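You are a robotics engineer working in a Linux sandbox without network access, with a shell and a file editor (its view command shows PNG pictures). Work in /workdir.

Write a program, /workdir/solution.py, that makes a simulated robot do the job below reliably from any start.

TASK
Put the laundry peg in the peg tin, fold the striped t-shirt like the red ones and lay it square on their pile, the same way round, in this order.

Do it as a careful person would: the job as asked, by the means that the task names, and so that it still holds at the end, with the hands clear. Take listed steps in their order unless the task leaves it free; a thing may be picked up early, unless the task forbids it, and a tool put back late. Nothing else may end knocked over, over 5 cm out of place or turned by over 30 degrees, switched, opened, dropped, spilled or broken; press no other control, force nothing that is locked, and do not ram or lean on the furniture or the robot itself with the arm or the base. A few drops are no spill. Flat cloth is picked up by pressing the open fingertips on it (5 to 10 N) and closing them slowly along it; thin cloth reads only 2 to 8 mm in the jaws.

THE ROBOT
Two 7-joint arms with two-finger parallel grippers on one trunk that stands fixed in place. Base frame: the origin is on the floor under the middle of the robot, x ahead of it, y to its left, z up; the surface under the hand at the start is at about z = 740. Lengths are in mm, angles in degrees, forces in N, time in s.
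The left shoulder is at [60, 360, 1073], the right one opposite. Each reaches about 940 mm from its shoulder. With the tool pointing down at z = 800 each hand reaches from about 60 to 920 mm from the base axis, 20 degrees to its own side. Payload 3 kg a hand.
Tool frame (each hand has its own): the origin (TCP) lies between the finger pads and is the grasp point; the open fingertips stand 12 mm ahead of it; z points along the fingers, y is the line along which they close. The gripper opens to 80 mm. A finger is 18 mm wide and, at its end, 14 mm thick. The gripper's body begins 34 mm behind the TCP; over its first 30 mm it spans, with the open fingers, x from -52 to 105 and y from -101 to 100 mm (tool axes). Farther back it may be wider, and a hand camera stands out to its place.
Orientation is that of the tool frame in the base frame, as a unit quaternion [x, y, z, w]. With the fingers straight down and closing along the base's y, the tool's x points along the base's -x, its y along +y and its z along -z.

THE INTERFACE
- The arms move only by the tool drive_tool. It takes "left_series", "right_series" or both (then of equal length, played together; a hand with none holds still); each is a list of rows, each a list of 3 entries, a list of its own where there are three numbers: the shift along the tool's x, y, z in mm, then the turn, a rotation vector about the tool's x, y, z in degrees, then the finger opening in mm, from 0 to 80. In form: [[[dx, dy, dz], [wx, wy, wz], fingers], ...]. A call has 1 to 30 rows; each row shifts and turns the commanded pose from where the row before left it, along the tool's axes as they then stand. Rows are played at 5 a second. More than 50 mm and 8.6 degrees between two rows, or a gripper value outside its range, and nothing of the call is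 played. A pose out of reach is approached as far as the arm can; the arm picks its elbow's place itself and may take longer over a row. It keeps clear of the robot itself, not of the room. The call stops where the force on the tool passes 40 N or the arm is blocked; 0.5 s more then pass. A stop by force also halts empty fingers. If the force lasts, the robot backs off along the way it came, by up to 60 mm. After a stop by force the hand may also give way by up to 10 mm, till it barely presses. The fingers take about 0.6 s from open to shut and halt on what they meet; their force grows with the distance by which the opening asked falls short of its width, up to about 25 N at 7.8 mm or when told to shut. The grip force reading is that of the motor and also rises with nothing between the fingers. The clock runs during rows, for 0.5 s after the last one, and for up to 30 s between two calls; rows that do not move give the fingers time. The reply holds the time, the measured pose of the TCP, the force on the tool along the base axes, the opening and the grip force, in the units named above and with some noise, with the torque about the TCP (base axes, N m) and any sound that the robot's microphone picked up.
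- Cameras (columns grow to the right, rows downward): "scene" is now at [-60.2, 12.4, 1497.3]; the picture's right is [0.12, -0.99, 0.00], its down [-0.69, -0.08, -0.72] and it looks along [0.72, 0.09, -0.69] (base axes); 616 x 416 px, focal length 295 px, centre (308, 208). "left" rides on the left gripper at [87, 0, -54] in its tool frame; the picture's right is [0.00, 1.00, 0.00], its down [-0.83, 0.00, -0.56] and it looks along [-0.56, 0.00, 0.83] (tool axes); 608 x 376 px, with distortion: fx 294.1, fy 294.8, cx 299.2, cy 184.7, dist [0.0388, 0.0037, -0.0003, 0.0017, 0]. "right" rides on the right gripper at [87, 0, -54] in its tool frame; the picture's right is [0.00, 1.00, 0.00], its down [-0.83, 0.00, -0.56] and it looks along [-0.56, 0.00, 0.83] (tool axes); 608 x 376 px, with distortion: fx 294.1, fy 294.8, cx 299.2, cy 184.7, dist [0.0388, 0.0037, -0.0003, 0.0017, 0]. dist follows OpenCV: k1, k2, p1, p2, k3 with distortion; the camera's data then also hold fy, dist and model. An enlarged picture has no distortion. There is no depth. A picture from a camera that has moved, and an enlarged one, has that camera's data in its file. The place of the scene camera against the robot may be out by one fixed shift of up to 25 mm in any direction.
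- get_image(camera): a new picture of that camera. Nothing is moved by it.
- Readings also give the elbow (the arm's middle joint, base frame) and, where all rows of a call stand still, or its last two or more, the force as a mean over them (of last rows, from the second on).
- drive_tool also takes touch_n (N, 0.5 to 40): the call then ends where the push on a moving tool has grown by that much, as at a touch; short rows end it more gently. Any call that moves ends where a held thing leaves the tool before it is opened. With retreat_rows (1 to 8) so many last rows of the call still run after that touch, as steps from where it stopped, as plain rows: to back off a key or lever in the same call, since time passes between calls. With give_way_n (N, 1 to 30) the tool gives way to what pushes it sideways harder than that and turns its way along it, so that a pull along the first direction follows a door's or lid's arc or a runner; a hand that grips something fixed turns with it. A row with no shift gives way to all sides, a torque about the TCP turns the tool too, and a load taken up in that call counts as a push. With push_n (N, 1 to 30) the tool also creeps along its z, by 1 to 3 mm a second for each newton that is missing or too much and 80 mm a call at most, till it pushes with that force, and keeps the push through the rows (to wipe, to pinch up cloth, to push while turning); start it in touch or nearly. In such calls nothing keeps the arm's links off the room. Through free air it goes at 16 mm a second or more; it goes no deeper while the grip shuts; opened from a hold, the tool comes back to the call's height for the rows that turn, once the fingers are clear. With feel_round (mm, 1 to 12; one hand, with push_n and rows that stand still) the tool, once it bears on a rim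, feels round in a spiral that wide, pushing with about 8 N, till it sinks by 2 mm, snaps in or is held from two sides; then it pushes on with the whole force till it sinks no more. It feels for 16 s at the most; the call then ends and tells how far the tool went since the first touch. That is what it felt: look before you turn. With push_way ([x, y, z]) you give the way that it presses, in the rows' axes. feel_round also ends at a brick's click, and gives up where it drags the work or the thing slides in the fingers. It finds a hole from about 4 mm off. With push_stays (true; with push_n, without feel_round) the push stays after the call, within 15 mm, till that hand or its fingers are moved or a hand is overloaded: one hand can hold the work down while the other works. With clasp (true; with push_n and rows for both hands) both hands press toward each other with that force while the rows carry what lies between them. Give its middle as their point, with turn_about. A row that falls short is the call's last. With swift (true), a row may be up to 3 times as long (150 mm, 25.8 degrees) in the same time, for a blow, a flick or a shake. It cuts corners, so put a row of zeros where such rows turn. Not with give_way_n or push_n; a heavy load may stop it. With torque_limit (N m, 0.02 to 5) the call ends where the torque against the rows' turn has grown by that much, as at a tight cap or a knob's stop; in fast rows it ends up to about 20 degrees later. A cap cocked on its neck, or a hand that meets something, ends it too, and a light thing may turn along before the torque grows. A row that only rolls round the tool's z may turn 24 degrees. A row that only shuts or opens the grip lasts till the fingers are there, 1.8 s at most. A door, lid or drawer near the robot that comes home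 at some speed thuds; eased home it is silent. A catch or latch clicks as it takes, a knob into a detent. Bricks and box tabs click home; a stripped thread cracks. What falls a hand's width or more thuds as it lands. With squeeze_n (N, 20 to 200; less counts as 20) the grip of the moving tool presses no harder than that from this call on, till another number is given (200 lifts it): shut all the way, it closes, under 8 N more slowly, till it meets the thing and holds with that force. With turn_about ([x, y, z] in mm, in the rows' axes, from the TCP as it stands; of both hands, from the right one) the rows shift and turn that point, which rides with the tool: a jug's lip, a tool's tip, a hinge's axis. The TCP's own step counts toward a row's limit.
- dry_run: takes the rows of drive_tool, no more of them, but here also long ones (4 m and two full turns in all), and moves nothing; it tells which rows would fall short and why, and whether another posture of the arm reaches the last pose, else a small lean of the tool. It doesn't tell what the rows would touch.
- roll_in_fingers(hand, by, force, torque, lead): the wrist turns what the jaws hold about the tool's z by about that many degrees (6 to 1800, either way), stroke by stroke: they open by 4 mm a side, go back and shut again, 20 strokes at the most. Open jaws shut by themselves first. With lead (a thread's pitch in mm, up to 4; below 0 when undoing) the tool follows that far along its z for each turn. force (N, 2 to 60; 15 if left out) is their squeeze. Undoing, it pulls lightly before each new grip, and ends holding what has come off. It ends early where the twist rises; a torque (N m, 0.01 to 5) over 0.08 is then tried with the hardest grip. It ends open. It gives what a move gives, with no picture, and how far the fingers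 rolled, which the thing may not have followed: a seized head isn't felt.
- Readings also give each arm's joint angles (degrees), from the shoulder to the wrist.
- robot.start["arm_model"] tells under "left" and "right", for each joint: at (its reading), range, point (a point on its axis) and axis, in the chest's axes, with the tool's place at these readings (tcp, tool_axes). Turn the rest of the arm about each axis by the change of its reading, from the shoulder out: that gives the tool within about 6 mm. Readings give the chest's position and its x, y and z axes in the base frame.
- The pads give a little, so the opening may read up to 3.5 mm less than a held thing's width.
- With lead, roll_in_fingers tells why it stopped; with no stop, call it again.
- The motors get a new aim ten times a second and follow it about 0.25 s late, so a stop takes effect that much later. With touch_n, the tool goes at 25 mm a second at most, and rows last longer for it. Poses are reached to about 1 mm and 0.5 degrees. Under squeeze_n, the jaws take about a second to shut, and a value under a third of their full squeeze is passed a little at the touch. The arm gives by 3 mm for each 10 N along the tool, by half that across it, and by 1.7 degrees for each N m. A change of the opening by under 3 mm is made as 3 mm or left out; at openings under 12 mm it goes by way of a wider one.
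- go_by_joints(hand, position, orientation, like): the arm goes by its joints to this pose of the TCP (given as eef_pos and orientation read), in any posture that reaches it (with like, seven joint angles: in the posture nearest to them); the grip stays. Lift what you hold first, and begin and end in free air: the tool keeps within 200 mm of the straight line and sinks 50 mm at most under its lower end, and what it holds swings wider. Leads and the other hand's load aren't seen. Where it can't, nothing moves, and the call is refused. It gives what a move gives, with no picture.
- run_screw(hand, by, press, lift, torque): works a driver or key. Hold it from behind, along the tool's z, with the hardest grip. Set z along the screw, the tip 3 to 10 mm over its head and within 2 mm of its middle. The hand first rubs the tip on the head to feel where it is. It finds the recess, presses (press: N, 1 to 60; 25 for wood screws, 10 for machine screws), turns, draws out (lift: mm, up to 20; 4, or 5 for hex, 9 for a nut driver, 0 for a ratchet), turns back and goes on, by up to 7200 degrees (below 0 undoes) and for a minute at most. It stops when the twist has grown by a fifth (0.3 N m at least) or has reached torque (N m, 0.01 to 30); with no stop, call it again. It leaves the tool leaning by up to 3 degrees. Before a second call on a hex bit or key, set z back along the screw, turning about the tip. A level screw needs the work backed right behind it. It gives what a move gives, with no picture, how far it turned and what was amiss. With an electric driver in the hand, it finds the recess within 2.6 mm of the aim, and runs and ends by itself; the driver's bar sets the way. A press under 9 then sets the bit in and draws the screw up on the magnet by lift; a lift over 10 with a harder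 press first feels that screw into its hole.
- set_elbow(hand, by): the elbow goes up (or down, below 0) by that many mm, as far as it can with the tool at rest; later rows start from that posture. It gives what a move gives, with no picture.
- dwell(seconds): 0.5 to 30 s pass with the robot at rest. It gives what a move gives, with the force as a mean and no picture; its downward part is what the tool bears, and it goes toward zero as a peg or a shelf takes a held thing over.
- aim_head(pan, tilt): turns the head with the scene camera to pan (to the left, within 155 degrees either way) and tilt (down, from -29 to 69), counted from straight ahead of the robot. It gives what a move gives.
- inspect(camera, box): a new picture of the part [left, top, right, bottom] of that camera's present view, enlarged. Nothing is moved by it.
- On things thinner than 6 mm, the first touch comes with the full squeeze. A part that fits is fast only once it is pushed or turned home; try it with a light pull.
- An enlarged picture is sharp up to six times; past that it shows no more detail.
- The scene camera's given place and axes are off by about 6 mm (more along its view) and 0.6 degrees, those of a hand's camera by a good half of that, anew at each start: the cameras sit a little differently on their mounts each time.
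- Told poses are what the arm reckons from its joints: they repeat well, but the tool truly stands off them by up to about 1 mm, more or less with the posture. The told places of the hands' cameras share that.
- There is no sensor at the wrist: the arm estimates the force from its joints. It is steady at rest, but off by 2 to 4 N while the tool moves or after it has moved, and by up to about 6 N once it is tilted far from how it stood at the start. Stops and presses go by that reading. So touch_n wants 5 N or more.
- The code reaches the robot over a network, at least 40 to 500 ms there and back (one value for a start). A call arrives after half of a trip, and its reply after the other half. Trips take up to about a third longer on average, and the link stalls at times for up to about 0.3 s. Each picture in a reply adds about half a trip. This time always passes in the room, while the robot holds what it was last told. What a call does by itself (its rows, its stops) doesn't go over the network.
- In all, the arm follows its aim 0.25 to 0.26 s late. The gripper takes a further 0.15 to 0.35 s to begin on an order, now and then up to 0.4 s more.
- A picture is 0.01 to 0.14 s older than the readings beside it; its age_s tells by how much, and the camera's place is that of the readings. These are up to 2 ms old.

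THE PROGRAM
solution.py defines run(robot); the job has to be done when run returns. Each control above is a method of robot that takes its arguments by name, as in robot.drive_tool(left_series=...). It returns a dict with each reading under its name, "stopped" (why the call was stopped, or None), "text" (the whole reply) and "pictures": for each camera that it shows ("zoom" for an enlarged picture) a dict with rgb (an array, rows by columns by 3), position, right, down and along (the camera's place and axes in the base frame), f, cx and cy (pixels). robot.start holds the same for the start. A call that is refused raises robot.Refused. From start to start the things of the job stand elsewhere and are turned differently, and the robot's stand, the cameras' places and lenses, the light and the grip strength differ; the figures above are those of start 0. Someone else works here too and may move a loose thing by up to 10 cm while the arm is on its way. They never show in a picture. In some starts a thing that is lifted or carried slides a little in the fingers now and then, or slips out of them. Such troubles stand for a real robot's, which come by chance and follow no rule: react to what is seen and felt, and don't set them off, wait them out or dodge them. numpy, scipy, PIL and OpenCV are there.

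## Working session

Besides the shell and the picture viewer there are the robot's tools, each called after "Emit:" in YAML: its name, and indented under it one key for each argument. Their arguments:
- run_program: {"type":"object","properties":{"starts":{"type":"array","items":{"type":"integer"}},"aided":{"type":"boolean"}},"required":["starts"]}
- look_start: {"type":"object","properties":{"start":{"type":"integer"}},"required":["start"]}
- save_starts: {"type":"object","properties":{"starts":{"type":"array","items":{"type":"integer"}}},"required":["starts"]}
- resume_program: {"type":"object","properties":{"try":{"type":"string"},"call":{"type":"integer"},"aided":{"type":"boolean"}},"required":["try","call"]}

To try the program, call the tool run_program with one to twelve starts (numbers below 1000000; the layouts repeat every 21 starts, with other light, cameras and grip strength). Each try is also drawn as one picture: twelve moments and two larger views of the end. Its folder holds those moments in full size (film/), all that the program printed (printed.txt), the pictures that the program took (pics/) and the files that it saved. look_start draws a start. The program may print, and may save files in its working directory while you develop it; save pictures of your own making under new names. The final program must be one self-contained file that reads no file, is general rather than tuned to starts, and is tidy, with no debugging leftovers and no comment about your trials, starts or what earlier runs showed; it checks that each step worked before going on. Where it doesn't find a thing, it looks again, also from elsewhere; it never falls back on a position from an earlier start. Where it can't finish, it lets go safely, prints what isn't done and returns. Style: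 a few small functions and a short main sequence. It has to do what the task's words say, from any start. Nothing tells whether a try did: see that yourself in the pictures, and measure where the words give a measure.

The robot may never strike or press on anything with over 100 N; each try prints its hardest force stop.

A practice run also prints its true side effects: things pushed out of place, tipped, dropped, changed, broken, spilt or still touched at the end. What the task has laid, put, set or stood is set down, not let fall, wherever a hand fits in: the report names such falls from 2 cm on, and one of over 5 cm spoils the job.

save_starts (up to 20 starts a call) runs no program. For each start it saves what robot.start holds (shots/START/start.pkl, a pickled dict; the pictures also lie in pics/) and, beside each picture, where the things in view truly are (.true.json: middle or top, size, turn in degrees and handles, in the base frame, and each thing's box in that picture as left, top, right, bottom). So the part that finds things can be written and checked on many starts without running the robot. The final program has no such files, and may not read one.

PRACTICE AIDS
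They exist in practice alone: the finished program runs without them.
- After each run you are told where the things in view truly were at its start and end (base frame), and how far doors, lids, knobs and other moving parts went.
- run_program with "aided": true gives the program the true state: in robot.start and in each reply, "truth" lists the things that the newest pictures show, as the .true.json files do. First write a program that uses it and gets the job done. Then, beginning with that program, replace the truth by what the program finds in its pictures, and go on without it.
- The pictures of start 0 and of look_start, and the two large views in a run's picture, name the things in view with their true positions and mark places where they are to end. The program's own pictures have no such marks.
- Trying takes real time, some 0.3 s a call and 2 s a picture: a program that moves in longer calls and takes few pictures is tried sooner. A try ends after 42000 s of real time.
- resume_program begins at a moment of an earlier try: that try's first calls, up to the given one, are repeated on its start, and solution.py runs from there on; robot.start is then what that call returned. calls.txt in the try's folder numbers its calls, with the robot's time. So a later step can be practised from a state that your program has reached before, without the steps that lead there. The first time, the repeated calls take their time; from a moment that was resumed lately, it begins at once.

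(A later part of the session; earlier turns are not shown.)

```bash
cd /workdir && diff src_028/c_move.py src/c_move.py; diff src_028/d_job.py src/d_job.py; cat dev/wrap.py; cat dev/names.py
```

```text
50,51c50,54
< def side_by_side(far, places):
<     """Both hands close together, leaning away from each other; the far one has its camera toward the other."""
---
> def side_by_side(far, places, flip=0.0):
>     """Both hands close together, leaning away from each other; the far one has its camera toward the other.
> 
>     The near hand stands askew. As the held cloth flips over (from 0 to 1), it turns the other way so as not to twist it.
>     """
55c58
<     leans = {far: [(apart, 0) for apart in range(-20, 0, 2)] + [(0, lean) for lean in range(0, 76, 2)],
---
>     leans = {far: [(apart, 0) for apart in range(-8, 0, 2)] + [(0, lean) for lean in range(0, 76, 2)],
57c60,61
<     return {hand: first_in_reach(hand, (Aim(places[hand], tilt(lean, outward(hand, places[hand])) * upright(yaw, apart, yaw))
---
>     return {hand: first_in_reach(hand, (Aim(places[hand], tilt(lean, outward(hand, places[hand]))
>                                             * upright(axis + skew * (1 - 2 * flip), apart, axis + skew))
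59c63
<             for hand, yaw in ((far, axis), (near, axis + 30 * SIDE[far]))}
---
>             for hand, skew in ((far, 0), (near, 30 * SIDE[far]))}
203c203
<     """Take the shirt by the corner that sticks out at its near left."""
---
>     """Take the shirt by the corner that sticks out at its near left. Plain cloth, near the collar, is for the left hand."""
206,207c206,209
<     tip = farthest_tip(view.points(view.shirt(clear_of_tin & (view.x > table.edge))), way(120), 36)
<     hand = 'right' if np.linalg.norm(tip - shoulder('right')[:2]) < 805 else 'left'
---
>     mask = view.shirt(clear_of_tin & (view.x > table.edge))
>     tip = farthest_tip(view.points(mask), way(120), 36)
>     hand = 'left' if abs(view.at(view.stripes(mask), tip)) < 0.5 else 'right'
>     hand = hand if np.linalg.norm(tip - shoulder(hand)[:2]) < 805 else OTHER[hand]
259,260c261,262
< def sleeve_hand(hang):
<     """The hand that has the sleeve, if the shirt hangs by a sleeve and the hem corner on the same side."""
---
> def hangs_by_one_side(hang):
>     """Whether the left hand has a sleeve, and the right one the hem corner on the same side."""
263,265c265
<     if parts[0] != parts[1] and sides[0] == sides[1] and all(near):
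<         return 'left' if parts[0] == 'sleeve' else 'right'
<     return None
---
>     return hang.misfit < MISFIT and parts == tuple(PARTS.values()) and sides[0] == sides[1] and all(near)
277c277,279
<                 cost = worse + (gap if kept == 'hem' else 30 + 3 * gap) + 150 * (part == kept or side != kept_side)
---
>                 diagonal = int(side != kept_side)
>                 changes_left = 2 if part == kept else diagonal if kept == PARTS[keeper] else 4 - diagonal
>                 cost = worse + (gap if kept == 'hem' else 30 + 3 * gap) + 150 * changes_left
318c320
<                 if hang.misfit < MISFIT and sleeve_hand(hang):
---
>                 if hangs_by_one_side(hang):
342a345
>     pose gives the hands' aims for their places and the share of the fold that is done.
348c351
<         return {hand: aim._replace(opening=opening) for hand, aim in pose(places, up == 0).items()}
---
>         return {hand: aim._replace(opening=opening) for hand, aim in pose(places, (ahead + 1) / 2).items()}
355,356c358,359
<     """Fold the side that is held at these (u, v) over onto the shirt. The far sleeve lands on the near one."""
<     inward, turn = -side * lie.axes[0], wrap(lie.angle - 90, 180)
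---
>     """Fold the near (-1) or far (1) side, held at these (u, v), onto the shirt. The far sleeve lands on the near one."""
>     inward, turn = -side * lie.axes[0], lie.angle - 90
358,359c361,362
<     def pose(places, down):
<         return {hand: Aim(place, upright(facing(hand) + turn, -14, heading(inward))) if down
---
>     def pose(places, done):
>         return {hand: Aim(place, upright(facing(hand) + turn, -14, heading(inward))) if done == 1
362,363c365
<               {hand: (u - CREASE) * inward for hand, (u, _) in grips.items()},
<               {hand: 27 if side == lie.far and v > LENGTH / 2 else 14 for hand, (_, v) in grips.items()}, pose)
---
>               {hand: (u - CREASE) * inward for hand, (u, _) in grips.items()}, {'left': 27 if side > 0 else 14, 'right': 14}, pose)
371,372d372
<     sleeve = sleeve_hand(hang)
<     side, hem = SIDE[sleeve], OTHER[sleeve]
374,378c374,378
<          for hand, part in ((hem, 'hem'), (sleeve, 'sleeve'))}
<     run = np.sqrt((span_of(arms) - 14) ** 2 - (u[sleeve] - u[hem]) ** 2)
<     grips = {hem: (u[hem], GRIPS['hem'][1]), sleeve: (u[sleeve], GRIPS['hem'][1] + run)}
<     y = table.free_middle(18 * side - 62) - side * LENGTH / 2
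<     far = min(farthest_x(hand, y + side * v, 895) for hand, (_, v) in grips.items())
---
>          for hand, part in PARTS.items()}
>     run = np.sqrt((span_of(arms) - 14) ** 2 - (u['left'] - u['right']) ** 2)
>     grips = {'left': (u['left'], GRIPS['hem'][1] + run), 'right': (u['right'], GRIPS['hem'][1])}
>     y = table.free_middle(-44) - LENGTH / 2
>     far = min(farthest_x(hand, y + v, 895) for hand, (_, v) in grips.items())
380,381c380,381
<             farthest_x(sleeve, y + side * GRIPS['sleeve'][1], 832) - GRIPS['sleeve'][0] - JAW / 2)
<     lie, paths = Lie((x, y), 90 * side), {}
---
>             farthest_x('left', y + GRIPS['sleeve'][1], 832) - GRIPS['sleeve'][0] - JAW / 2)
>     lie, paths = Lie((x, y), 90), {}
383c383
<         end = np.append(lie.place([-lie.far * (u - 6), v]), TABLE + TIPS + 20)
---
>         end = np.append(lie.place([6 - u, v]), TABLE + TIPS + 20)
387c387
<     fold_side(arms, lie, grips, -lie.far)
---
>     fold_side(arms, lie, grips, -1)
391,395c391,394
< def pinch_far_side(arms, table, points, lies):
<     """Take the far edge by the sleeve and by the hem. Returns the part that each hand has."""
<     sleeve = 'left' if lies['sleeve'].axes[1, 1] > 0 else 'right'
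<     parts, aims, inward = {sleeve: 'sleeve', OTHER[sleeve]: 'hem'}, {}, {}
<     for hand, part in parts.items():
---
> def pinch_far_side(arms, table, points, lies, to_fold):
>     """Take the far edge by the sleeve and by the hem. To fold the sleeve, take it nearer to its tip."""
>     aims, inward = {}, {}
>     for hand, part in PARTS.items():
397c396
<         u, v = (GRIPS[part] + [JAW / 2, 0]) * [lie.far, 1]
---
>         u, v = GRIPS[part] + [JAW / 2, 0]
399,400c398,399
<             own = lie.own(points)
<             v = min(v + 4, own[np.abs(own[:, 0] - u) < 5, 1].max(initial=v) - 15)
---
>             own, u = lie.own(points), u + 20 * to_fold
>             v = min(v + 4, own[np.abs(own[:, 0] - u) < 5, 1].max(initial=v - 20 * to_fold) - 15)
402,403c401,402
<         aims[hand] = on_table(hand, [min(x, farthest_x(hand, y, 835)), y], facing(hand) + wrap(lie.angle - 90, 180))
<         inward[hand] = -lie.far * lie.axes[0]
---
>         aims[hand] = on_table(hand, [min(x, farthest_x(hand, y, 835)), y], facing(hand) + lie.angle - 90)
>         inward[hand] = -lie.axes[0]
405d403
<     return parts
410c408
<     hem, sleeve = (lie.own(lies[part].place(corner * [lie.far, 1])) * [lie.far, 1] - corner for part, corner in CORNERS.items())
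---
>     hem, sleeve = (lie.own(lies[part].place(corner)) - corner for part, corner in CORNERS.items())
415c413,414
<     """Turn the shirt over till it lies flat on its front, and fold both sides in. Returns the collar's heading."""
---
>     """Turn the shirt over till it lies flat on its front, and fold both sides in."""
>     uneven = 0
426c425,427
<             if flat < 0.22:
---
>             uneven += int(flat < 0.6) + 2 * int(flat < 0.22)
>             if uneven > 2:              # it is twisted in itself: let it hang from one corner again
>                 uneven = 0
429,433c430,434
<             parts = pinch_far_side(arms, table, points, lies)
<             if exact and hang.front and flat > 0.55 and crooked < 16 and lies_true(lie, lies):
<                 grips = {hand: (abs(lie.own(arms.now(hand).place[:2])[0]), 1.025 * GRIPS[part][1] - 4) for hand, part in parts.items()}
<                 fold_side(arms, lie, grips, lie.far)
<                 return lie.angle
---
>             ready = exact and hang.front and flat > 0.6 and crooked < 16 and lies_true(lie, lies)
>             pinch_far_side(arms, table, points, lies, ready)
>             if ready:
>                 return fold_side(arms, lie, {hand: (lie.own(arms.now(hand).place[:2])[0], 1.025 * GRIPS[part][1] - 4)
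>                                              for hand, part in PARTS.items()}, 1)
440c441
<     lie, spots = Lie(box.centre, 90 + wrap(box.angle - 90, 180)), {}
---
>     lie, spots = Lie(box.centre, box.angle), {}
454,455c455,456
< def fold_in_half(arms, table, angle):
<     """Fold the right half of the strip onto the left one. Returns whether the collar half is then on top."""
---
> def fold_in_half(arms, table):
>     """Fold the hem half of the strip onto the collar half."""
458,459c459,460
<     strip = outline_of(points, angle)
<     if strip.length < 385 or abs(strip.width - FOLDED[1]) > 30:
---
>     strip = outline_of(points, 90)
>     if strip.length < 385 or abs(strip.width - FOLDED[1]) > 25 or bulge(points, strip) > 18:
461,463c462,463
<     collar_on_top, leftward = way(angle)[1] < 0, way(90 + wrap(strip.angle - 90, 180))
<     spots = pinch_right_end(arms, table, points, strip, 'right', 30, 13)
<     crease = strip.centre + (strip.length / 2 - (FOLDED[0] + 2 if collar_on_top else FOLDED[0] - 16)) * way(strip.angle)
---
>     spots, leftward = pinch_right_end(arms, table, points, strip, 'right', 30, 13), way(strip.angle)
>     crease = strip.centre + (strip.length / 2 - FOLDED[0] + 21) * leftward          # it will roll out a little when lifted
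466,467c466,467
<     def pose(places, _):
<         aims, share = side_by_side('right', places), np.clip((places['left'][1] + 40) / 130, 0, 1)
---
>     def pose(places, done):
>         aims, share = side_by_side('right', places, done), np.clip((places['left'][1] + 40) / 130, 0, 1)
471d470
<     return collar_on_top
567c566
< def carry_to_pile(arms, table, points, collar_on_top):
---
> def carry_to_pile(arms, table, points):
570c569
<     far, inset = 'right' if collar_on_top == (abs(wrap(pile.angle)) < 90) else 'left', 26
---
>     far, inset = 'left' if abs(wrap(pile.angle)) < 90 else 'right', 26
573,574c572,574
<     end = pile.centre + (inset - 4 - packet.length / 2) * way(pile.angle)
<     across, hang = wrap(pile.angle, 180) + 90 * SIDE[far], packet.length - inset
---
>     end = pile.centre + (inset - packet.length / 2) * way(pile.angle)
>     angle, hang = pile.angle + 3 * SIDE[far], packet.length - inset          # the hanging cloth lags behind the turn
>     across = wrap(angle, 180) + 90 * SIDE[far]
576c576
<     def aims(middle, axis, z):
---
>     def aims(middle, axis, z, flip):
578c578
<                                   for hand, half in ((far, APART / 2), (OTHER[far], -APART / 2))})
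---
>                                   for hand, half in ((far, APART / 2), (OTHER[far], -APART / 2))}, flip)
580,587c580,588
<     def over(run, up, lean=0, opening=None):
<         return {hand: Aim(aim.place, tilt(lean, pile.angle) * aim.turn, opening)
<                 for hand, aim in aims(end + run * way(pile.angle), across, PILE_TOP + up).items()}
<     top, turn = end + (hang + 25) * way(pile.angle), wrap(across - axis)
<     arms.carry(in_turn(aims(start + [0, 30], axis, TABLE + 100), aims(start + [0, 30], axis + 0.25 * turn, TABLE + 195),
<                        aims(0.75 * start + 0.25 * top, axis + 0.55 * turn, PILE_TOP + hang + 25),
<                        over(hang + 25, hang + 22)), step=30, rest=3)
<     arms.carry(in_turn(over(hang - 8, hang - 25), over(hang / 2, hang / 2 - 8), over(35, 36, 12), over(0, 18, 20)), step=28)
---
>     def over(run, up, flip=1.0, lean=0, opening=None):
>         return {hand: Aim(aim.place, tilt(lean, angle) * aim.turn, opening)
>                 for hand, aim in aims(end + run * way(angle), across, PILE_TOP + up, flip).items()}
>     top, turn = end + (hang + 25) * way(angle), wrap(across - axis)
>     arms.carry(in_turn(aims(start + [0, 30], axis, TABLE + 100, 0.2), aims(start + [0, 30], axis + 0.25 * turn, TABLE + 195, 0.4),
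>                        aims(0.75 * start + 0.25 * top, axis + 0.55 * turn, PILE_TOP + hang + 30, 0.5),
>                        over(hang + 25, hang + 27, 0.5)), step=30, rest=3)
>     arms.carry(in_turn(over(hang - 8, hang - 20, 0.6), over(hang / 2, hang / 2 - 8, 0.8), over(35, 36, lean=12),
>                        over(0, 18, lean=20)), step=28)
589c590
<     arms.move(in_turn(*[over(-9, 16, 20, gap)] * 3, over(-24, 60, 20), over(-30, 130)), step=35)
---
>     arms.move(in_turn(*[over(-9, 17, lean=20, opening=gap)] * 3, over(-24, 60, lean=20), over(-30, 130)), step=35)
594c595
< def lay_on_pile(arms, table, collar_on_top):
---
> def lay_on_pile(arms, table):
596,597c597,599
<     packet = outline_of(view.points(view.shirt()), 90)
<     if abs(packet.length - FOLDED[0]) > 35 or abs(packet.width - FOLDED[1]) > 35:
---
>     points = view.points(view.shirt())
>     packet = outline_of(points, 90)
>     if abs(packet.length - FOLDED[0] + 12) > 30 or abs(packet.width - FOLDED[1]) > 27 or bulge(points, packet) > 20:
602c604
<     carry_to_pile(arms, table, view.points(view.shirt()), collar_on_top)
---
>     carry_to_pile(arms, table, view.points(view.shirt()))
636c638,640
<             lay_on_pile(arms, table, fold_in_half(arms, table, fold_sides(arms, table)))
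---
>             fold_sides(arms, table)
>             fold_in_half(arms, table)
>             lay_on_pile(arms, table)


# ================= development logging =================
import os, time, pickle, functools, traceback
_LOG = open('log.txt', 'w'); _T0 = time.time(); _S = {'n': 0, 'calls': 0, 't': 0.0, 'truth': None, 'depth': 0}
START = int(os.getcwd().split('start')[-1].split('_')[0]) if 'start' in os.getcwd() else 0
class TimeUp(BaseException): pass
def _f(x):
    if isinstance(x, (Arms, Table, View)): return '.'
    if isinstance(x, Hang): return f'Hang(span {x.span:.0f} mis {x.misfit:.2f} {x.ends.round().astype(int).tolist()} depth {x.depth:.0f} front {x.front})'
    if isinstance(x, Lie): return f'Lie({_f(x.origin)},{x.angle:.1f})'
    if isinstance(x, Aim): return f'Aim({_f(x.place)})'
    if isinstance(x, np.ndarray): return str(np.round(x.astype(float), 1).tolist()) if x.size < 9 else '[..]'
    if isinstance(x, (float, np.floating)): return f'{x:.2f}'
    if isinstance(x, (tuple, list)): return '(' + ','.join(map(_f, x)) + ')'
    if isinstance(x, dict): return '{' + ','.join(f'{k[0]}:{_f(v)}' for k, v in x.items()) + '}'
    return str(x)
def log(*a): print('  ' * _S['depth'] + ' '.join(map(_f, a)), file=_LOG, flush=True)
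_call = Arms.call
def _logged_call(self, control, **kw):
    if _S['t'] > globals().get('LIMIT', 1e9) or time.time() - _T0 > globals().get('REAL', 1e9): raise TimeUp()
    r = _call(self, control, **kw); _S['calls'] += 1; _S['t'] = r.get('time_s', _S['t'])
    if control in ('get_image', 'inspect'):
        _S['truth'] = r.get('truth'); _S['pic'] = next(iter(r['pictures'].values()))
        for t in r.get('truth') or []:
            if t['name'].startswith('striped'): log('  truth', t['centre'], t.get('own_corners'), 'neck', t.get('neck'), 'open', t.get('lies_open'), 'top', t.get('top_z'), {k + ' ': v for k, v in t.items() if k not in ('name', 'centre', 'own_corners', 'neck', 'lies_open', 'top_z', 'box')})
    else:
        hs = [h for h in SIDE if h + '_series' in kw]
        log(f"#{_S['calls']} t{r['time_s']} r{time.time() - _T0:.0f}", *[k for k in kw if 'series' not in k], *[f"{h[0].upper()}{np.round(r[h + '_eef_pos']).astype(int).tolist()} F{np.round(r[h + '_contact_force']).astype(int).tolist()} w{r[h + '_width']} g{r[h + '_grasp_force']:.0f} q{np.round(r[h + '_joint angles']).astype(int).tolist()}".replace(', ', ',') for h in hs], r['stopped'] or '')
    return r
Arms.call = _logged_call
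_move = Arms.move
def _checked_move(self, paths, *a, **k):
    r = _move(self, paths, *a, **k)
    for h, p in paths.items():
        p = p if isinstance(p, Aim) else p[-1]; n = self.now(h)
        d, t = np.linalg.norm(p.place - n.place), np.degrees((p.turn.inv() * n.turn).magnitude())
        if not r and 'push_n' not in k and (d > 8 or t > 5): log('SHORT', h, round(d), round(t), p.place, self.readings.get('text', '').partition('as far as the arm can:')[2].split('\n')[0][:160])
    return r
Arms.move = _checked_move
_vinit = View.__init__
def _logged_view(self, picture, *a, **k):
    _S['n'] += 1; self.n = _S['n']; name = f"v{_S['n']:02d}_{_S.get('where', '')}"; self.name = name
    pickle.dump((picture, a, k, _S['truth']), open(name + '.pkl', 'wb')); log('  view', name)
    _vinit(self, picture, *a, **k)
    cv2.imwrite(name + '.png', self.rgb[::-1, ::-1, ::-1])
View.__init__ = _logged_view
def _traced(name, where=True):
    fn = globals()[name]
    @functools.wraps(fn)
    def g(*a, **k):
        old = _S.get('where', '')
        if where: log('>', name, *a); _S['where'] = name; _S['depth'] += 1
        try: r = fn(*a, **k)
        except Trouble as e: log('! ', name, e); raise
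        finally:
            if where: _S['depth'] -= 1; _S['where'] = old
        if r is not None: log('<', name, r)
        return r
    globals()[name] = g
for _n in TRACE_STEPS.split():
    if _n in globals(): _traced(_n)
for _n in TRACE_VALUES.split():
    if _n in globals(): _traced(_n, False)
_run = run
def run(robot):
    try: (globals().get('dev_run') or _run)(robot)
    except TimeUp: log('TIME UP'); print('TIME UP')
    except Exception: log(traceback.format_exc()); print(traceback.format_exc()[-600:])
    print('sim time', _S['t'])

TRACE_STEPS = '''put_peg_in_tin pick_peg set_peg_down peg_in_tin bring_peg_to_tin move_shirt pinch_corner take_far_corner hang_taut regrip lay_across fold_side pinch_far_side fold_sides fold_in_half find_pile lay_on_pile let_go pinch_right_end draw_pile make_room slide square_up packet_on_pile push_pile push_pile_home carry_to_pile lies_square covers_pile'''
TRACE_VALUES = '''find_peg free_spot find_box find_edge flatness outline_of next_grip bulge near_crease overhang lies_true collar_heading'''
```

```bash
cd /workdir && cat runs/029_start6/log.txt | cut -c1-600; ls runs/028_start63 runs/028_start63/* | head -120
```

```text
> fold_in_half . <<run_path>.dev_run.<locals>.T object at 0x7ff825d9a120>
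  < outline_of ([624.0, -59.9],421.30,186.81,90.01)
  < bulge 0.29
  > pinch_right_end . <<run_path>.dev_run.<locals>.T object at 0x7ff825d9a120> [..] ([624.0, -59.9],421.30,186.81,90.01) right 30 13
    #1 t2.7 r7 swift L[380,520,1100] F[0,1,0] w80.0 g0 q[-9,-37,-15,148,-10,68,-18] R[380,-520,1100] F[1,0,1] w80.0 g0 q[-6,-37,-18,148,-12,69,-16] 
    #2 t5.4 r13 swift L[550,-134,882] F[1,0,0] w80.0 g0 q[32,34,13,107,-30,24,38] R[698,-394,881] F[0,0,2] w80.0 g0 q[5,33,-9,99,6,56,-6] 
  < pinch_right_end {r:[699.5, -241.9],l:[549.5, -241.8]}
VARIANT 624 -60 half 16 left : row 14 (row 14: the arm would meet the other arm; short by 18.0 mm and 0.0 degrees)
> carry_to_pile . <<run_path>.dev_run.<locals>.T object at 0x7ff825e55a90> [..]
  < outline_of ([624.0, 50.0],210.72,186.63,90.00)
  > pinch_right_end . <<run_path>.dev_run.<locals>.T object at 0x7ff825e55a90> [..] ([624.0, 50.0],210.72,186.63,90.00) left 26 19
    #3 t8.3 r22 swift L[381,522,1097] F[-1,0,0] w80.0 g0 q[-11,-36,-14,148,-9,67,-19] R[380,-521,1100] F[3,1,0] w80.0 g0 q[-5,-37,-19,148,-12,69,-16] 
    #4 t11.4 r31 swift L[699,81,879] F[-1,0,0] w80.0 g0 q[16,42,9,84,-4,60,26] R[549,-181,882] F[0,2,1] w80.0 g0 q[25,11,-1,144,28,5,-33] 
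  < pinch_right_end {l:[699.0, -29.8],r:[549.0, -30.0]}
VARIANT 624 -60 carry 26 left : row 16 (row 16: joint 7 at its end ; short by 16.0 mm and 2.0 degrees)
runs/028_start63/calls.txt
runs/028_start63/film.png
runs/028_start63/log.txt
runs/028_start63/printed.txt
runs/028_start63/solution.py
runs/028_start63/v01_.pkl
runs/028_start63/v01_.png
runs/028_start63/v02_.pkl
runs/028_start63/v02_.png
runs/028_start63/v03_put_peg_in_tin.pkl
runs/028_start63/v03_put_peg_in_tin.png
runs/028_start63/v04_pick_peg.pkl
runs/028_start63/v04_pick_peg.png
runs/028_start63/v05_pick_peg.pkl
runs/028_start63/v05_pick_peg.png
runs/028_start63/v06_bring_peg_to_tin.pkl
runs/028_start63/v06_bring_peg_to_tin.png
runs/028_start63/v07_bring_peg_to_tin.pkl
runs/028_start63/v07_bring_peg_to_tin.png
runs/028_start63/v08_peg_in_tin.pkl
runs/028_start63/v08_peg_in_tin.png
runs/028_start63/v09_find_pile.pkl
runs/028_start63/v09_find_pile.png
runs/028_start63/v10_find_pile.pkl
runs/028_start63/v10_find_pile.png
runs/028_start63/v11_pinch_corner.pkl
runs/028_start63/v11_pinch_corner.png
runs/028_start63/v12_take_far_corner.pkl
runs/028_start63/v12_take_far_corner.png
runs/028_start63/v13_hang_taut.pkl
runs/028_start63/v13_hang_taut.png
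runs/028_start63/v14_regrip.pkl
runs/028_start63/v14_regrip.png
runs/028_start63/v15_hang_taut.pkl
runs/028_start63/v15_hang_taut.png
runs/028_start63/v16_fold_sides.pkl
runs/028_start63/v16_fold_sides.png
runs/028_start63/v17_hang_taut.pkl
runs/028_start63/v17_hang_taut.png
runs/028_start63/v18_fold_sides.pkl
runs/028_start63/v18_fold_sides.png
runs/028_start63/v19_hang_taut.pkl
runs/028_start63/v19_hang_taut.png
runs/028_start63/v20_fold_sides.pkl
runs/028_start63/v20_fold_sides.png
runs/028_start63/v21_hang_taut.pkl
runs/028_start63/v21_hang_taut.png
runs/028_start63/v22_fold_sides.pkl
runs/028_start63/v22_fold_sides.png
runs/028_start63/v23_fold_in_half.pkl
runs/028_start63/v23_fold_in_half.png
runs/028_start63/v23z_peek102.png
runs/028_start63/v24_lay_on_pile.pkl
runs/028_start63/v24_lay_on_pile.png
runs/028_start63/v25_find_pile.pkl
runs/028_start63/v25_find_pile.png
runs/028_start63/v26_find_pile.pkl
runs/028_start63/v26_find_pile.png
runs/028_start63/v27_lay_on_pile.pkl
runs/028_start63/v27_lay_on_pile.png
runs/028_start63/v27z_peek122.png
runs/028_start63/v27z_peek124.png
runs/028_start63/v28_packet_on_pile.pkl
runs/028_start63/v28_packet_on_pile.png
runs/028_start63/v29_packet_on_pile.pkl
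runs/028_start63/v29_packet_on_pile.png
runs/028_start63/v30_packet_on_pile.pkl
runs/028_start63/v30_packet_on_pile.png
runs/028_start63/v31_find_pile.pkl
runs/028_start63/v31_find_pile.png
runs/028_start63/v32_packet_on_pile.pkl
runs/028_start63/v32_packet_on_pile.png
runs/028_start63/v33_packet_on_pile.pkl
runs/028_start63/v33_packet_on_pile.png
runs/028_start63/v34_packet_on_pile.pkl
runs/028_start63/v34_packet_on_pile.png

runs/028_start63:
calls.txt
film
film.png
log.txt
pics
printed.txt
solution.py
v01_.pkl
v01_.png
v02_.pkl
v02_.png
v03_put_peg_in_tin.pkl
v03_put_peg_in_tin.png
v04_pick_peg.pkl
v04_pick_peg.png
v05_pick_peg.pkl
v05_pick_peg.png
v06_bring_peg_to_tin.pkl
v06_bring_peg_to_tin.png
v07_bring_peg_to_tin.pkl
v07_bring_peg_to_tin.png
v08_peg_in_tin.pkl
v08_peg_in_tin.png
v09_find_pile.pkl
v09_find_pile.png
v10_find_pile.pkl
v10_find_pile.png
v11_pinch_corner.pkl
v11_pinch_corner.png
v12_take_far_corner.pkl
v12_take_far_corner.png
v13_hang_taut.pkl
v13_hang_taut.png
v14_regrip.pkl
v14_regrip.png
v15_hang_taut.pkl
v15_hang_taut.png
v16_fold_sides.pkl
v16_fold_sides.png
v17_hang_taut.pkl
v17_hang_taut.png
v18_fold_sides.pkl
```

```bash
cd /workdir && grep -n "fold_in_half" runs/028_start63/log.txt | head -3; awk '/> fold_in_half/{p=1} p' runs/028_start63/log.txt | grep -v "truth" | cut -c1-260 | head -120; sed -n 90,130p runs/028_start63/calls.txt | cut -c1-150
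```

```text
204:> fold_in_half . . 88.82
207:    view v23_fold_in_half
218:< fold_in_half False
> fold_in_half . . 88.82
  #96 t194.0 r3955 swift L[471,450,1020] F[0,0,-1] w80.1 g0 q[-1,-19,-12,146,-5,52,-54] R[628,0,1153] F[0,-2,0] w79.8 g0 q[17,30,21,64,-5,95,36] 
    view v23_fold_in_half
  < outline_of ([618.8, -35.2],423.35,187.80,88.82)
  > pinch_right_end . . [..] ([618.8, -35.2],423.35,187.80,88.82) right 30 13
    #98 t196.7 r3966 swift L[380,520,1100] F[0,-1,0] w80.1 g0 q[-15,-36,-10,148,-6,68,-21] R[378,-519,1097] F[1,-2,1] w79.8 g0 q[-15,-37,-11,149,-7,68,-20] 
    #99 t199.3 r3976 swift L[538,-113,882] F[-1,0,0] w80.1 g0 q[26,31,18,112,-38,23,47] R[691,-364,883] F[0,-1,0] w79.8 g0 q[-1,38,1,88,-2,73,-2] 
    #100 t201.0 r4009 swift L[540,-243,766] F[-1,-1,1] w45.0 g0 q[41,59,13,80,-40,28,53] R[690,-234,765] F[-3,0,0] w44.7 g0 q[8,52,4,83,-1,65,7] 
    #101 t204.0 r4165 push_n L[545,-223,758] F[0,1,8] w3.1 g31 q[40,58,12,83,-40,25,53] R[688,-211,759] F[-2,0,8] w2.1 g31 q[9,53,4,82,-1,65,9] 
  < pinch_right_end {r:[690.7, -211.9],l:[540.5, -220.1]}
  #102 t209.0 r4374 L[547,132,776] F[-1,-1,2] w2.9 g31 q[2,40,8,136,-46,-31,22] R[698,117,774] F[-2,-1,1] w2.1 g31 q[35,70,3,52,-4,55,44] 
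  #104 t211.2 r4482 L[548,168,874] F[-2,0,1] w19.8 g0 q[-17,27,23,147,-42,-32,13] R[698,152,873] F[0,0,0] w20.3 g0 q[37,60,4,56,-4,54,46] 
< fold_in_half False
> lay_on_pile . . False
  #105 t214.3 r4494 swift L[469,451,1018] F[0,0,0] w80.1 g0 q[-120,50,113,143,-48,70,-21] R[638,-1,1069] F[0,-2,1] w80.1 g0 q[25,32,7,73,2,86,31] 
    view v24_lay_on_pile
  < outline_of ([621.4, 69.3],218.86,193.29,88.78)
  > find_pile . .
    #107 t216.5 r4501 swift L[470,450,1020] F[0,0,0] w80.1 g0 q[-119,50,113,143,-48,71,-20] R[738,-459,1074] F[-2,0,-1] w80.1 g0 q[-4,32,-5,71,1,86,-9] 
      view v25_find_pile
    reds [([766, -457], 10), ([765, -448], 8)]
    < find_box ([759.2, -460.8],221.20,180.38,9.66)
  < find_pile ([765.0, -459.8],229.00,189.00,9.66)
  > draw_pile . . [642.1, -240.0]
    > slide . Aim([765.0, -459.8, 752.0]) Aim([642.1, -240.0, 752.0]) 42.00 16
      #109 t218.4 r4506 swift R[766,-459,798] F[-2,-1,0] w80.1 g0 q[-6,49,-2,85,2,45,-19] 
      #110 t220.0 r4514 push_n R[765,-459,789] F[-4,-1,6] w80.1 g0 q[-6,50,-2,85,2,44,-19] 
      #111 t221.2 r4523 push_n R[765,-459,788] F[-7,-2,14] w80.1 g0 q[-6,50,-2,85,2,44,-19] 
      #112 t225.4 r4556 push_n R[646,-244,788] F[6,-9,15] w79.3 g0 q[12,34,-1,116,1,29,1] 
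      #113 t227.6 r4568 R[644,-241,889] F[0,0,0] w80.1 g0 q[12,22,0,117,0,40,1] 
      SHORT right 9 0 [645.8, -243.6, 897.7] 
    > find_pile . .
      #114 t228.9 r4572 swift L[470,450,1020] F[-1,-1,-1] w80.1 g0 q[-119,50,113,143,-48,71,-20] R[631,-240,1070] F[-1,-1,0] w80.1 g0 q[12,13,-1,100,2,79,10] 
        view v26_find_pile
      reds [([643, -241], 11), ([643, -232], 8)]
      < find_box ([638.2, -243.6],220.32,180.46,10.08)
    < find_pile ([644.5, -242.5],229.00,189.00,10.08)
  #116 t232.0 r4581 swift L[612,70,1070] F[0,0,0] w80.1 g0 q[-23,34,63,90,-23,84,43] R[470,-449,1019] F[1,-1,0] w80.1 g0 q[2,-19,-14,146,-6,52,-53] 
    view v27_lay_on_pile
  > carry_to_pile . . [..] False
    < outline_of ([618.4, 76.3],214.00,190.00,90.00)
    > pinch_right_end . . [..] ([618.4, 76.3],214.00,190.00,90.00) left 26 19
      #118 t235.4 r4592 swift L[382,521,1100] F[-1,0,0] w80.1 g0 q[-55,-38,25,147,16,70,-41] R[380,-520,1100] F[-1,-1,-1] w80.1 g0 q[-13,-36,-12,148,-8,68,-20] 
      #119 t238.4 r4601 swift L[692,105,882] F[0,0,-1] w80.1 g0 q[-10,51,42,82,-29,71,36] R[542,-156,883] F[0,-2,0] w80.1 g0 q[18,11,6,145,11,4,-17] 
      #120 t240.0 r4624 swift L[692,-25,771] F[-1,-1,-1] w41.1 g0 q[10,73,37,55,-32,72,41] R[542,-25,771] F[-1,0,0] w41.1 g0 q[39,36,-3,129,4,-4,2] 
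      #121 t243.3 r4815 push_n L[691,-4,761] F[-1,1,8] w6.2 g32 q[7,70,37,61,-32,68,41] R[546,-1,760] F[0,-2,1] w6.5 g14 q[41,39,-4,125,5,-4,4] 
    < pinch_right_end {l:[692.4, -4.7],r:[542.4, -4.7]}
    #122 t249.1 r5137 L[756,-147,1000] F[-2,-2,0] w5.7 g31 q[60,63,-48,53,50,53,119] R[784,-293,1003] F[-1,-1,1] w6.0 g13 q[-38,50,58,80,-27,66,-115] 
    #124 t252.6 r5329 L[549,-183,812] F[0,-2,1] w5.7 g31 q[100,72,-60,95,90,35,99] R[573,-331,814] F[1,0,0] w6.2 g13 q[-62,41,54,136,-38,20,-113] 
    #126 t255.1 r5437 L[518,-189,924] F[-1,1,0] w25.7 g0 q[100,57,-66,96,77,59,108] R[545,-336,924] F[-1,-2,0] w26.3 g0 q[-87,32,84,140,-26,39,-116] 
    #127 t256.3 r5440 swift L[518,-60,984] F[-1,1,0] w25.7 g0 q[110,44,-80,116,72,61,97] R[545,-466,984] F[-2,-2,1] w26.3 g0 q[-105,36,92,132,-26,54,-129] 
    #128 t258.8 r5447 swift L[379,519,1101] F[-1,-1,0] w79.8 g0 q[123,40,-154,147,18,71,-42] R[379,-520,1100] F[1,0,0] w80.1 g0 q[-145,58,132,145,-40,83,10] 
    #129 t264.2 r5461 hand position orientation like 
    #130 t269.6 r5476 hand position orientation like 
> square_up . .
  > packet_on_pile . .
    #131 t271.4 r5484 swift L[470,449,1020] F[0,0,0] w79.8 g0 q[-13,-18,1,147,0,52,-57] R[634,-243,1069] F[0,-2,-1] w80.1 g0 q[-12,15,25,99,-4,79,15] 
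      view v28_packet_on_pile
    reds [([643, -241], 11), ([643, -232], 8)]
    < outline_of ([649.7, -241.7],236.54,209.32,4.09)
  < packet_on_pile ([649.7, -241.7],236.54,209.32,4.09)
  < overhang 22.14
  > slide . Aim([629.9, -244.5, 752.0]) Aim([624.7, -245.2, 752.0]) 74 7
    #133 t273.2 r5503 swift R[630,-245,830] F[2,0,1] w80.1 g0 q[-10,29,21,120,-18,34,14] 
    #134 t274.9 r5560 push_n R[630,-245,823] F[-1,0,1] w80.1 g0 q[-9,30,20,120,-18,34,14] 
    #135 t276.5 r5621 push_n R[630,-245,814] F[0,0,1] w80.1 g0 q[-9,31,20,119,-19,33,14] 
    #136 t278.1 r5693 push_n R[631,-245,808] F[-1,-3,4] w79.8 g0 q[-9,32,19,119,-19,32,14] 
    #137 t279.3 r5766 push_n R[631,-245,806] F[-1,-3,6] w79.8 g0 q[-9,32,19,119,-19,32,14] 
    #138 t280.4 r5837 push_n R[625,-246,805] F[1,-1,3] w80.1 g0 q[-10,32,20,120,-21,31,9] 
    #139 t281.9 r5902 R[624,-245,913] F[0,0,-1] w80.1 g0 q[-14,18,26,121,-12,42,4] 
  > packet_on_pile . .
    #140 t283.1 r5909 swift L[471,450,1021] F[-1,-1,0] w79.8 g0 q[-13,-18,1,146,0,52,-58] R[634,-243,1071] F[0,0,2] w80.1 g0 q[-12,14,25,100,-4,78,14] 
      view v29_packet_on_pile
    reds [([643, -241], 11), ([643, -232], 8)]
    < outline_of ([646.8, -241.8],231.62,208.27,3.49)
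  < packet_on_pile ([646.8, -241.8],231.62,208.27,3.49)
  < overhang 22.51
  > slide . Aim([627.6, -247.5, 752.0]) Aim([625.3, -248.2, 752.0]) 74 7
    #142 t284.9 r5930 swift R[627,-249,829] F[0,0,0] w80.1 g0 q[-10,29,21,120,-19,34,14] 
    #143 t286.6 r5986 push_n R[627,-248,816] F[0,-3,1] w80.1 g0 q[-10,30,20,120,-20,32,15] 
    #144 t288.2 r6054 push_n R[627,-248,806] F[-1,-1,5] w80.1 g0 q[-9,32,20,120,-20,32,15] 
    #145 t289.4 r6118 push_n R[627,-248,805] F[-2,-2,6] w80.1 g0 q[-9,32,20,120,-20,31,15] 
    #146 t290.2 r6166 push_n R[625,-248,805] F[0,0,4] w79.8 g0 q[-11,32,21,120,-21,32,9] 
    #147 t291.7 r6226 R[624,-248,914] F[0,-2,-1] w80.1 g0 q[-15,19,27,121,-12,43,3] 
  > packet_on_pile . .
    #148 t292.9 r6230 swift L[469,450,1020] F[0,-1,-1] w79.8 g0 q[-13,-18,1,147,1,52,-58] R[634,-243,1070] F[-2,-1,0] w80.1 g0 q[-13,15,26,99,-4,79,14] 
      view v30_packet_on_pile
    reds [([643, -241], 11), ([643, -232], 8)]
    < outline_of ([645.6, -242.0],229.64,209.15,4.09)
  < packet_on_pile ([645.6, -242.0],229.64,209.15,4.09)
  < overhang 21.79
< square_up True
> push_pile_home . . True
  > push_pile . ([644.5, -242.5],229.00,189.00,10.08) -90 139.45 9.47
    #150 t296.5 r6243 swift R[621,-109,810] F[0,0,0] w80.1 g0 q[41,37,-14,107,-13,44,119] 
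    #151 t299.2 r6251 touch_n R[621,-110,759] F[0,1,1] w80.1 g0 q[46,44,-19,106,-6,38,116] 
    #152 t306.6 r6523 touch_n R[646,-276,760] F[0,0,0] w80.1 g0 q[36,41,-25,118,-4,23,90] 
    #153 t309.4 r6564 swift R[633,-243,910] F[-2,0,-1] w80.1 g0 q[13,18,-2,120,0,42,-34] 
  < push_pile ([680.1, -377.3],229.00,189.00,19.55)
  > push_pile . ([680.1, -377.3],229.00,189.00,19.55) 0 90.54 6.22
    #154 t311.5 r6571 swift R[532,-431,810] F[0,-2,-1] w80.1 g0 q[-11,19,9,143,65,4,-87] 
    #155 t314.1 r6580 touch_n R[535,-428,760] F[-1,0,0] w80.1 g0 q[-21,30,21,135,82,-3,-107] 
    #156 t319.5 r6749 touch_n R[649,-398,760] F[1,-2,1] w80.1 g0 q[0,37,0,121,54,9,-77] 
    #157 t321.4 r6765 swift R[619,-413,909] F[0,-1,1] w80.1 g0 q[15,16,-20,124,9,41,-57] 
  < push_pile ([763.7, -342.4],229.00,189.00,25.77)
  > find_pile . . True
    #158 t323.0 r6771 swift L[470,450,1020] F[0,0,0] w79.8 g0 q[-13,-18,1,146,0,52,-58] R[754,-342,1068] F[-3,-3,1] w80.1 g0 q[15,39,-22,62,13,93,-5] 
      view v31_find_pile
    reds [([767, -346], 27), ([764, -346], 24)]
    < find_box ([776.0, -344.3],252.87,224.69,21.43)
  < find_pile ([776.0, -344.3],229.00,189.00,21.43)
> packet_on_pile . .
  #160 t324.2 r6776 swift L[470,450,1020] F[1,0,1] w79.8 g0 q[-13,-18,1,146,0,52,-58] R[747,-345,1074] F[0,-1,0] w80.1 g0 q[17,34,-23,71,12,86,-5] 
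    view v32_packet_on_pile
  reds [([767, -346], 27), ([764, -346], 24)]
  < outline_of ([768.9, -346.6],231.02,209.62,21.29)
< packet_on_pile ([768.9, -346.6],231.02,209.62,21.29)
EXPERIMENT drag [-5.5, 14.0]
> slide . Aim([733.7, -338.9, 752.0]) Aim([728.2, -324.9, 752.0]) 74 7
  #162 t326.1 r6794 swift R[734,-339,830] F[0,-1,2] w80.1 g0 q[17,41,-17,97,17,44,-30] 
90 181.1 s drive_tool
91 181.2 s get_image
92 184.0 s drive_tool
93 186.6 s drive_tool
94 189.7 s drive_tool
95 191.8 s drive_tool
96 194.0 s drive_tool
97 194.1 s get_image
98 196.7 s drive_tool
99 199.3 s drive_tool
100 201.0 s drive_tool
101 204.0 s drive_tool
102 209.0 s drive_tool
103 209.1 s inspect
104 211.2 s drive_tool
105 214.3 s drive_tool
106 214.5 s get_image
107 216.5 s drive_tool
108 216.7 s get_image
109 218.4 s drive_tool
110 220.0 s drive_tool
111 221.2 s drive_tool
112 225.4 s drive_tool
113 227.6 s drive_tool
114 228.9 s drive_tool
115 229.1 s get_image
116 232.0 s drive_tool
117 232.1 s get_image
118 235.4 s drive_tool
119 238.4 s drive_tool
120 240.0 s drive_tool
121 243.3 s drive_tool
122 249.1 s drive_tool
123 249.2 s inspect
124 252.6 s drive_tool
125 252.7 s inspect
126 255.1 s drive_tool
127 256.3 s drive_tool
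128 258.8 s drive_tool
129 264.2 s go_by_joints
130 269.6 s go_by_joints
```

```bash
cd /workdir && python3 dev/t_end.py 'runs/028_start*' 0 2>&1 | tail -15; cat dev/t_end.py
```

```text
import sys,glob,pickle,numpy as np,cv2
sys.path.insert(0,'/workdir/dev'); from mont import mont
G={}; exec(''.join(open(f'/workdir/src/{n}.py').read() for n in ('a_head','b_see','c_move','d_job')),G); globals().update(G)
def end(f, level=800, R=160, res=0.8):
    pic,a,k,truth=pickle.load(open(f,'rb'))
    reds=sorted([t for t in truth or [] if t['name'].startswith('folded')],key=lambda t:-t['centre'][2])
    if reds: c,ang=np.array(reds[0]['centre'][:2]),wrap(reds[0]['yaw']+90,180)
    else: c,ang=(np.array(a[0])+a[1])/2,0
    L=Lie(c,ang); v,u=np.meshgrid(np.arange(R,-R,-res),np.arange(-R,R,res),indexing='ij')
    P=L.place(np.stack([u,v],-1)); col,row=project(pic,np.dstack([P,np.full(u.shape,level)]))
    im=cv2.remap(pic['rgb'],col.astype(np.float32),row.astype(np.float32),cv2.INTER_CUBIC)[...,::-1].copy()
    px=lambda u,v:(int((u+R)/res),int((R-v)/res))
    for g,colr in((0,(0,255,255)),(25,(0,0,255))):
        for su in(-1,1):
            for sv in(-1,1): cv2.drawMarker(im,px(su*(94.5+g),sv*(114.5+g)),colr,cv2.MARKER_CROSS,14,1)
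    for t in truth or []:
        if t['name'].startswith('striped'):
            cv2.circle(im,px(*L.own(t['neck'][:2])),3,(0,255,0),-1)
    return im
if __name__=='__main__':
    k=int(sys.argv[2]); fs=[sorted(glob.glob(d+'/*packet_on_pile.pkl'))[k] for d in sorted(glob.glob(sys.argv[1])) if glob.glob(d+'/*packet_on_pile.pkl')]
    mont([end(f) for f in fs],'/workdir/pics/end.png',4,400,400,[f.split('/')[1][4:]+' '+f.split('/')[2][:3] for f in fs])
```

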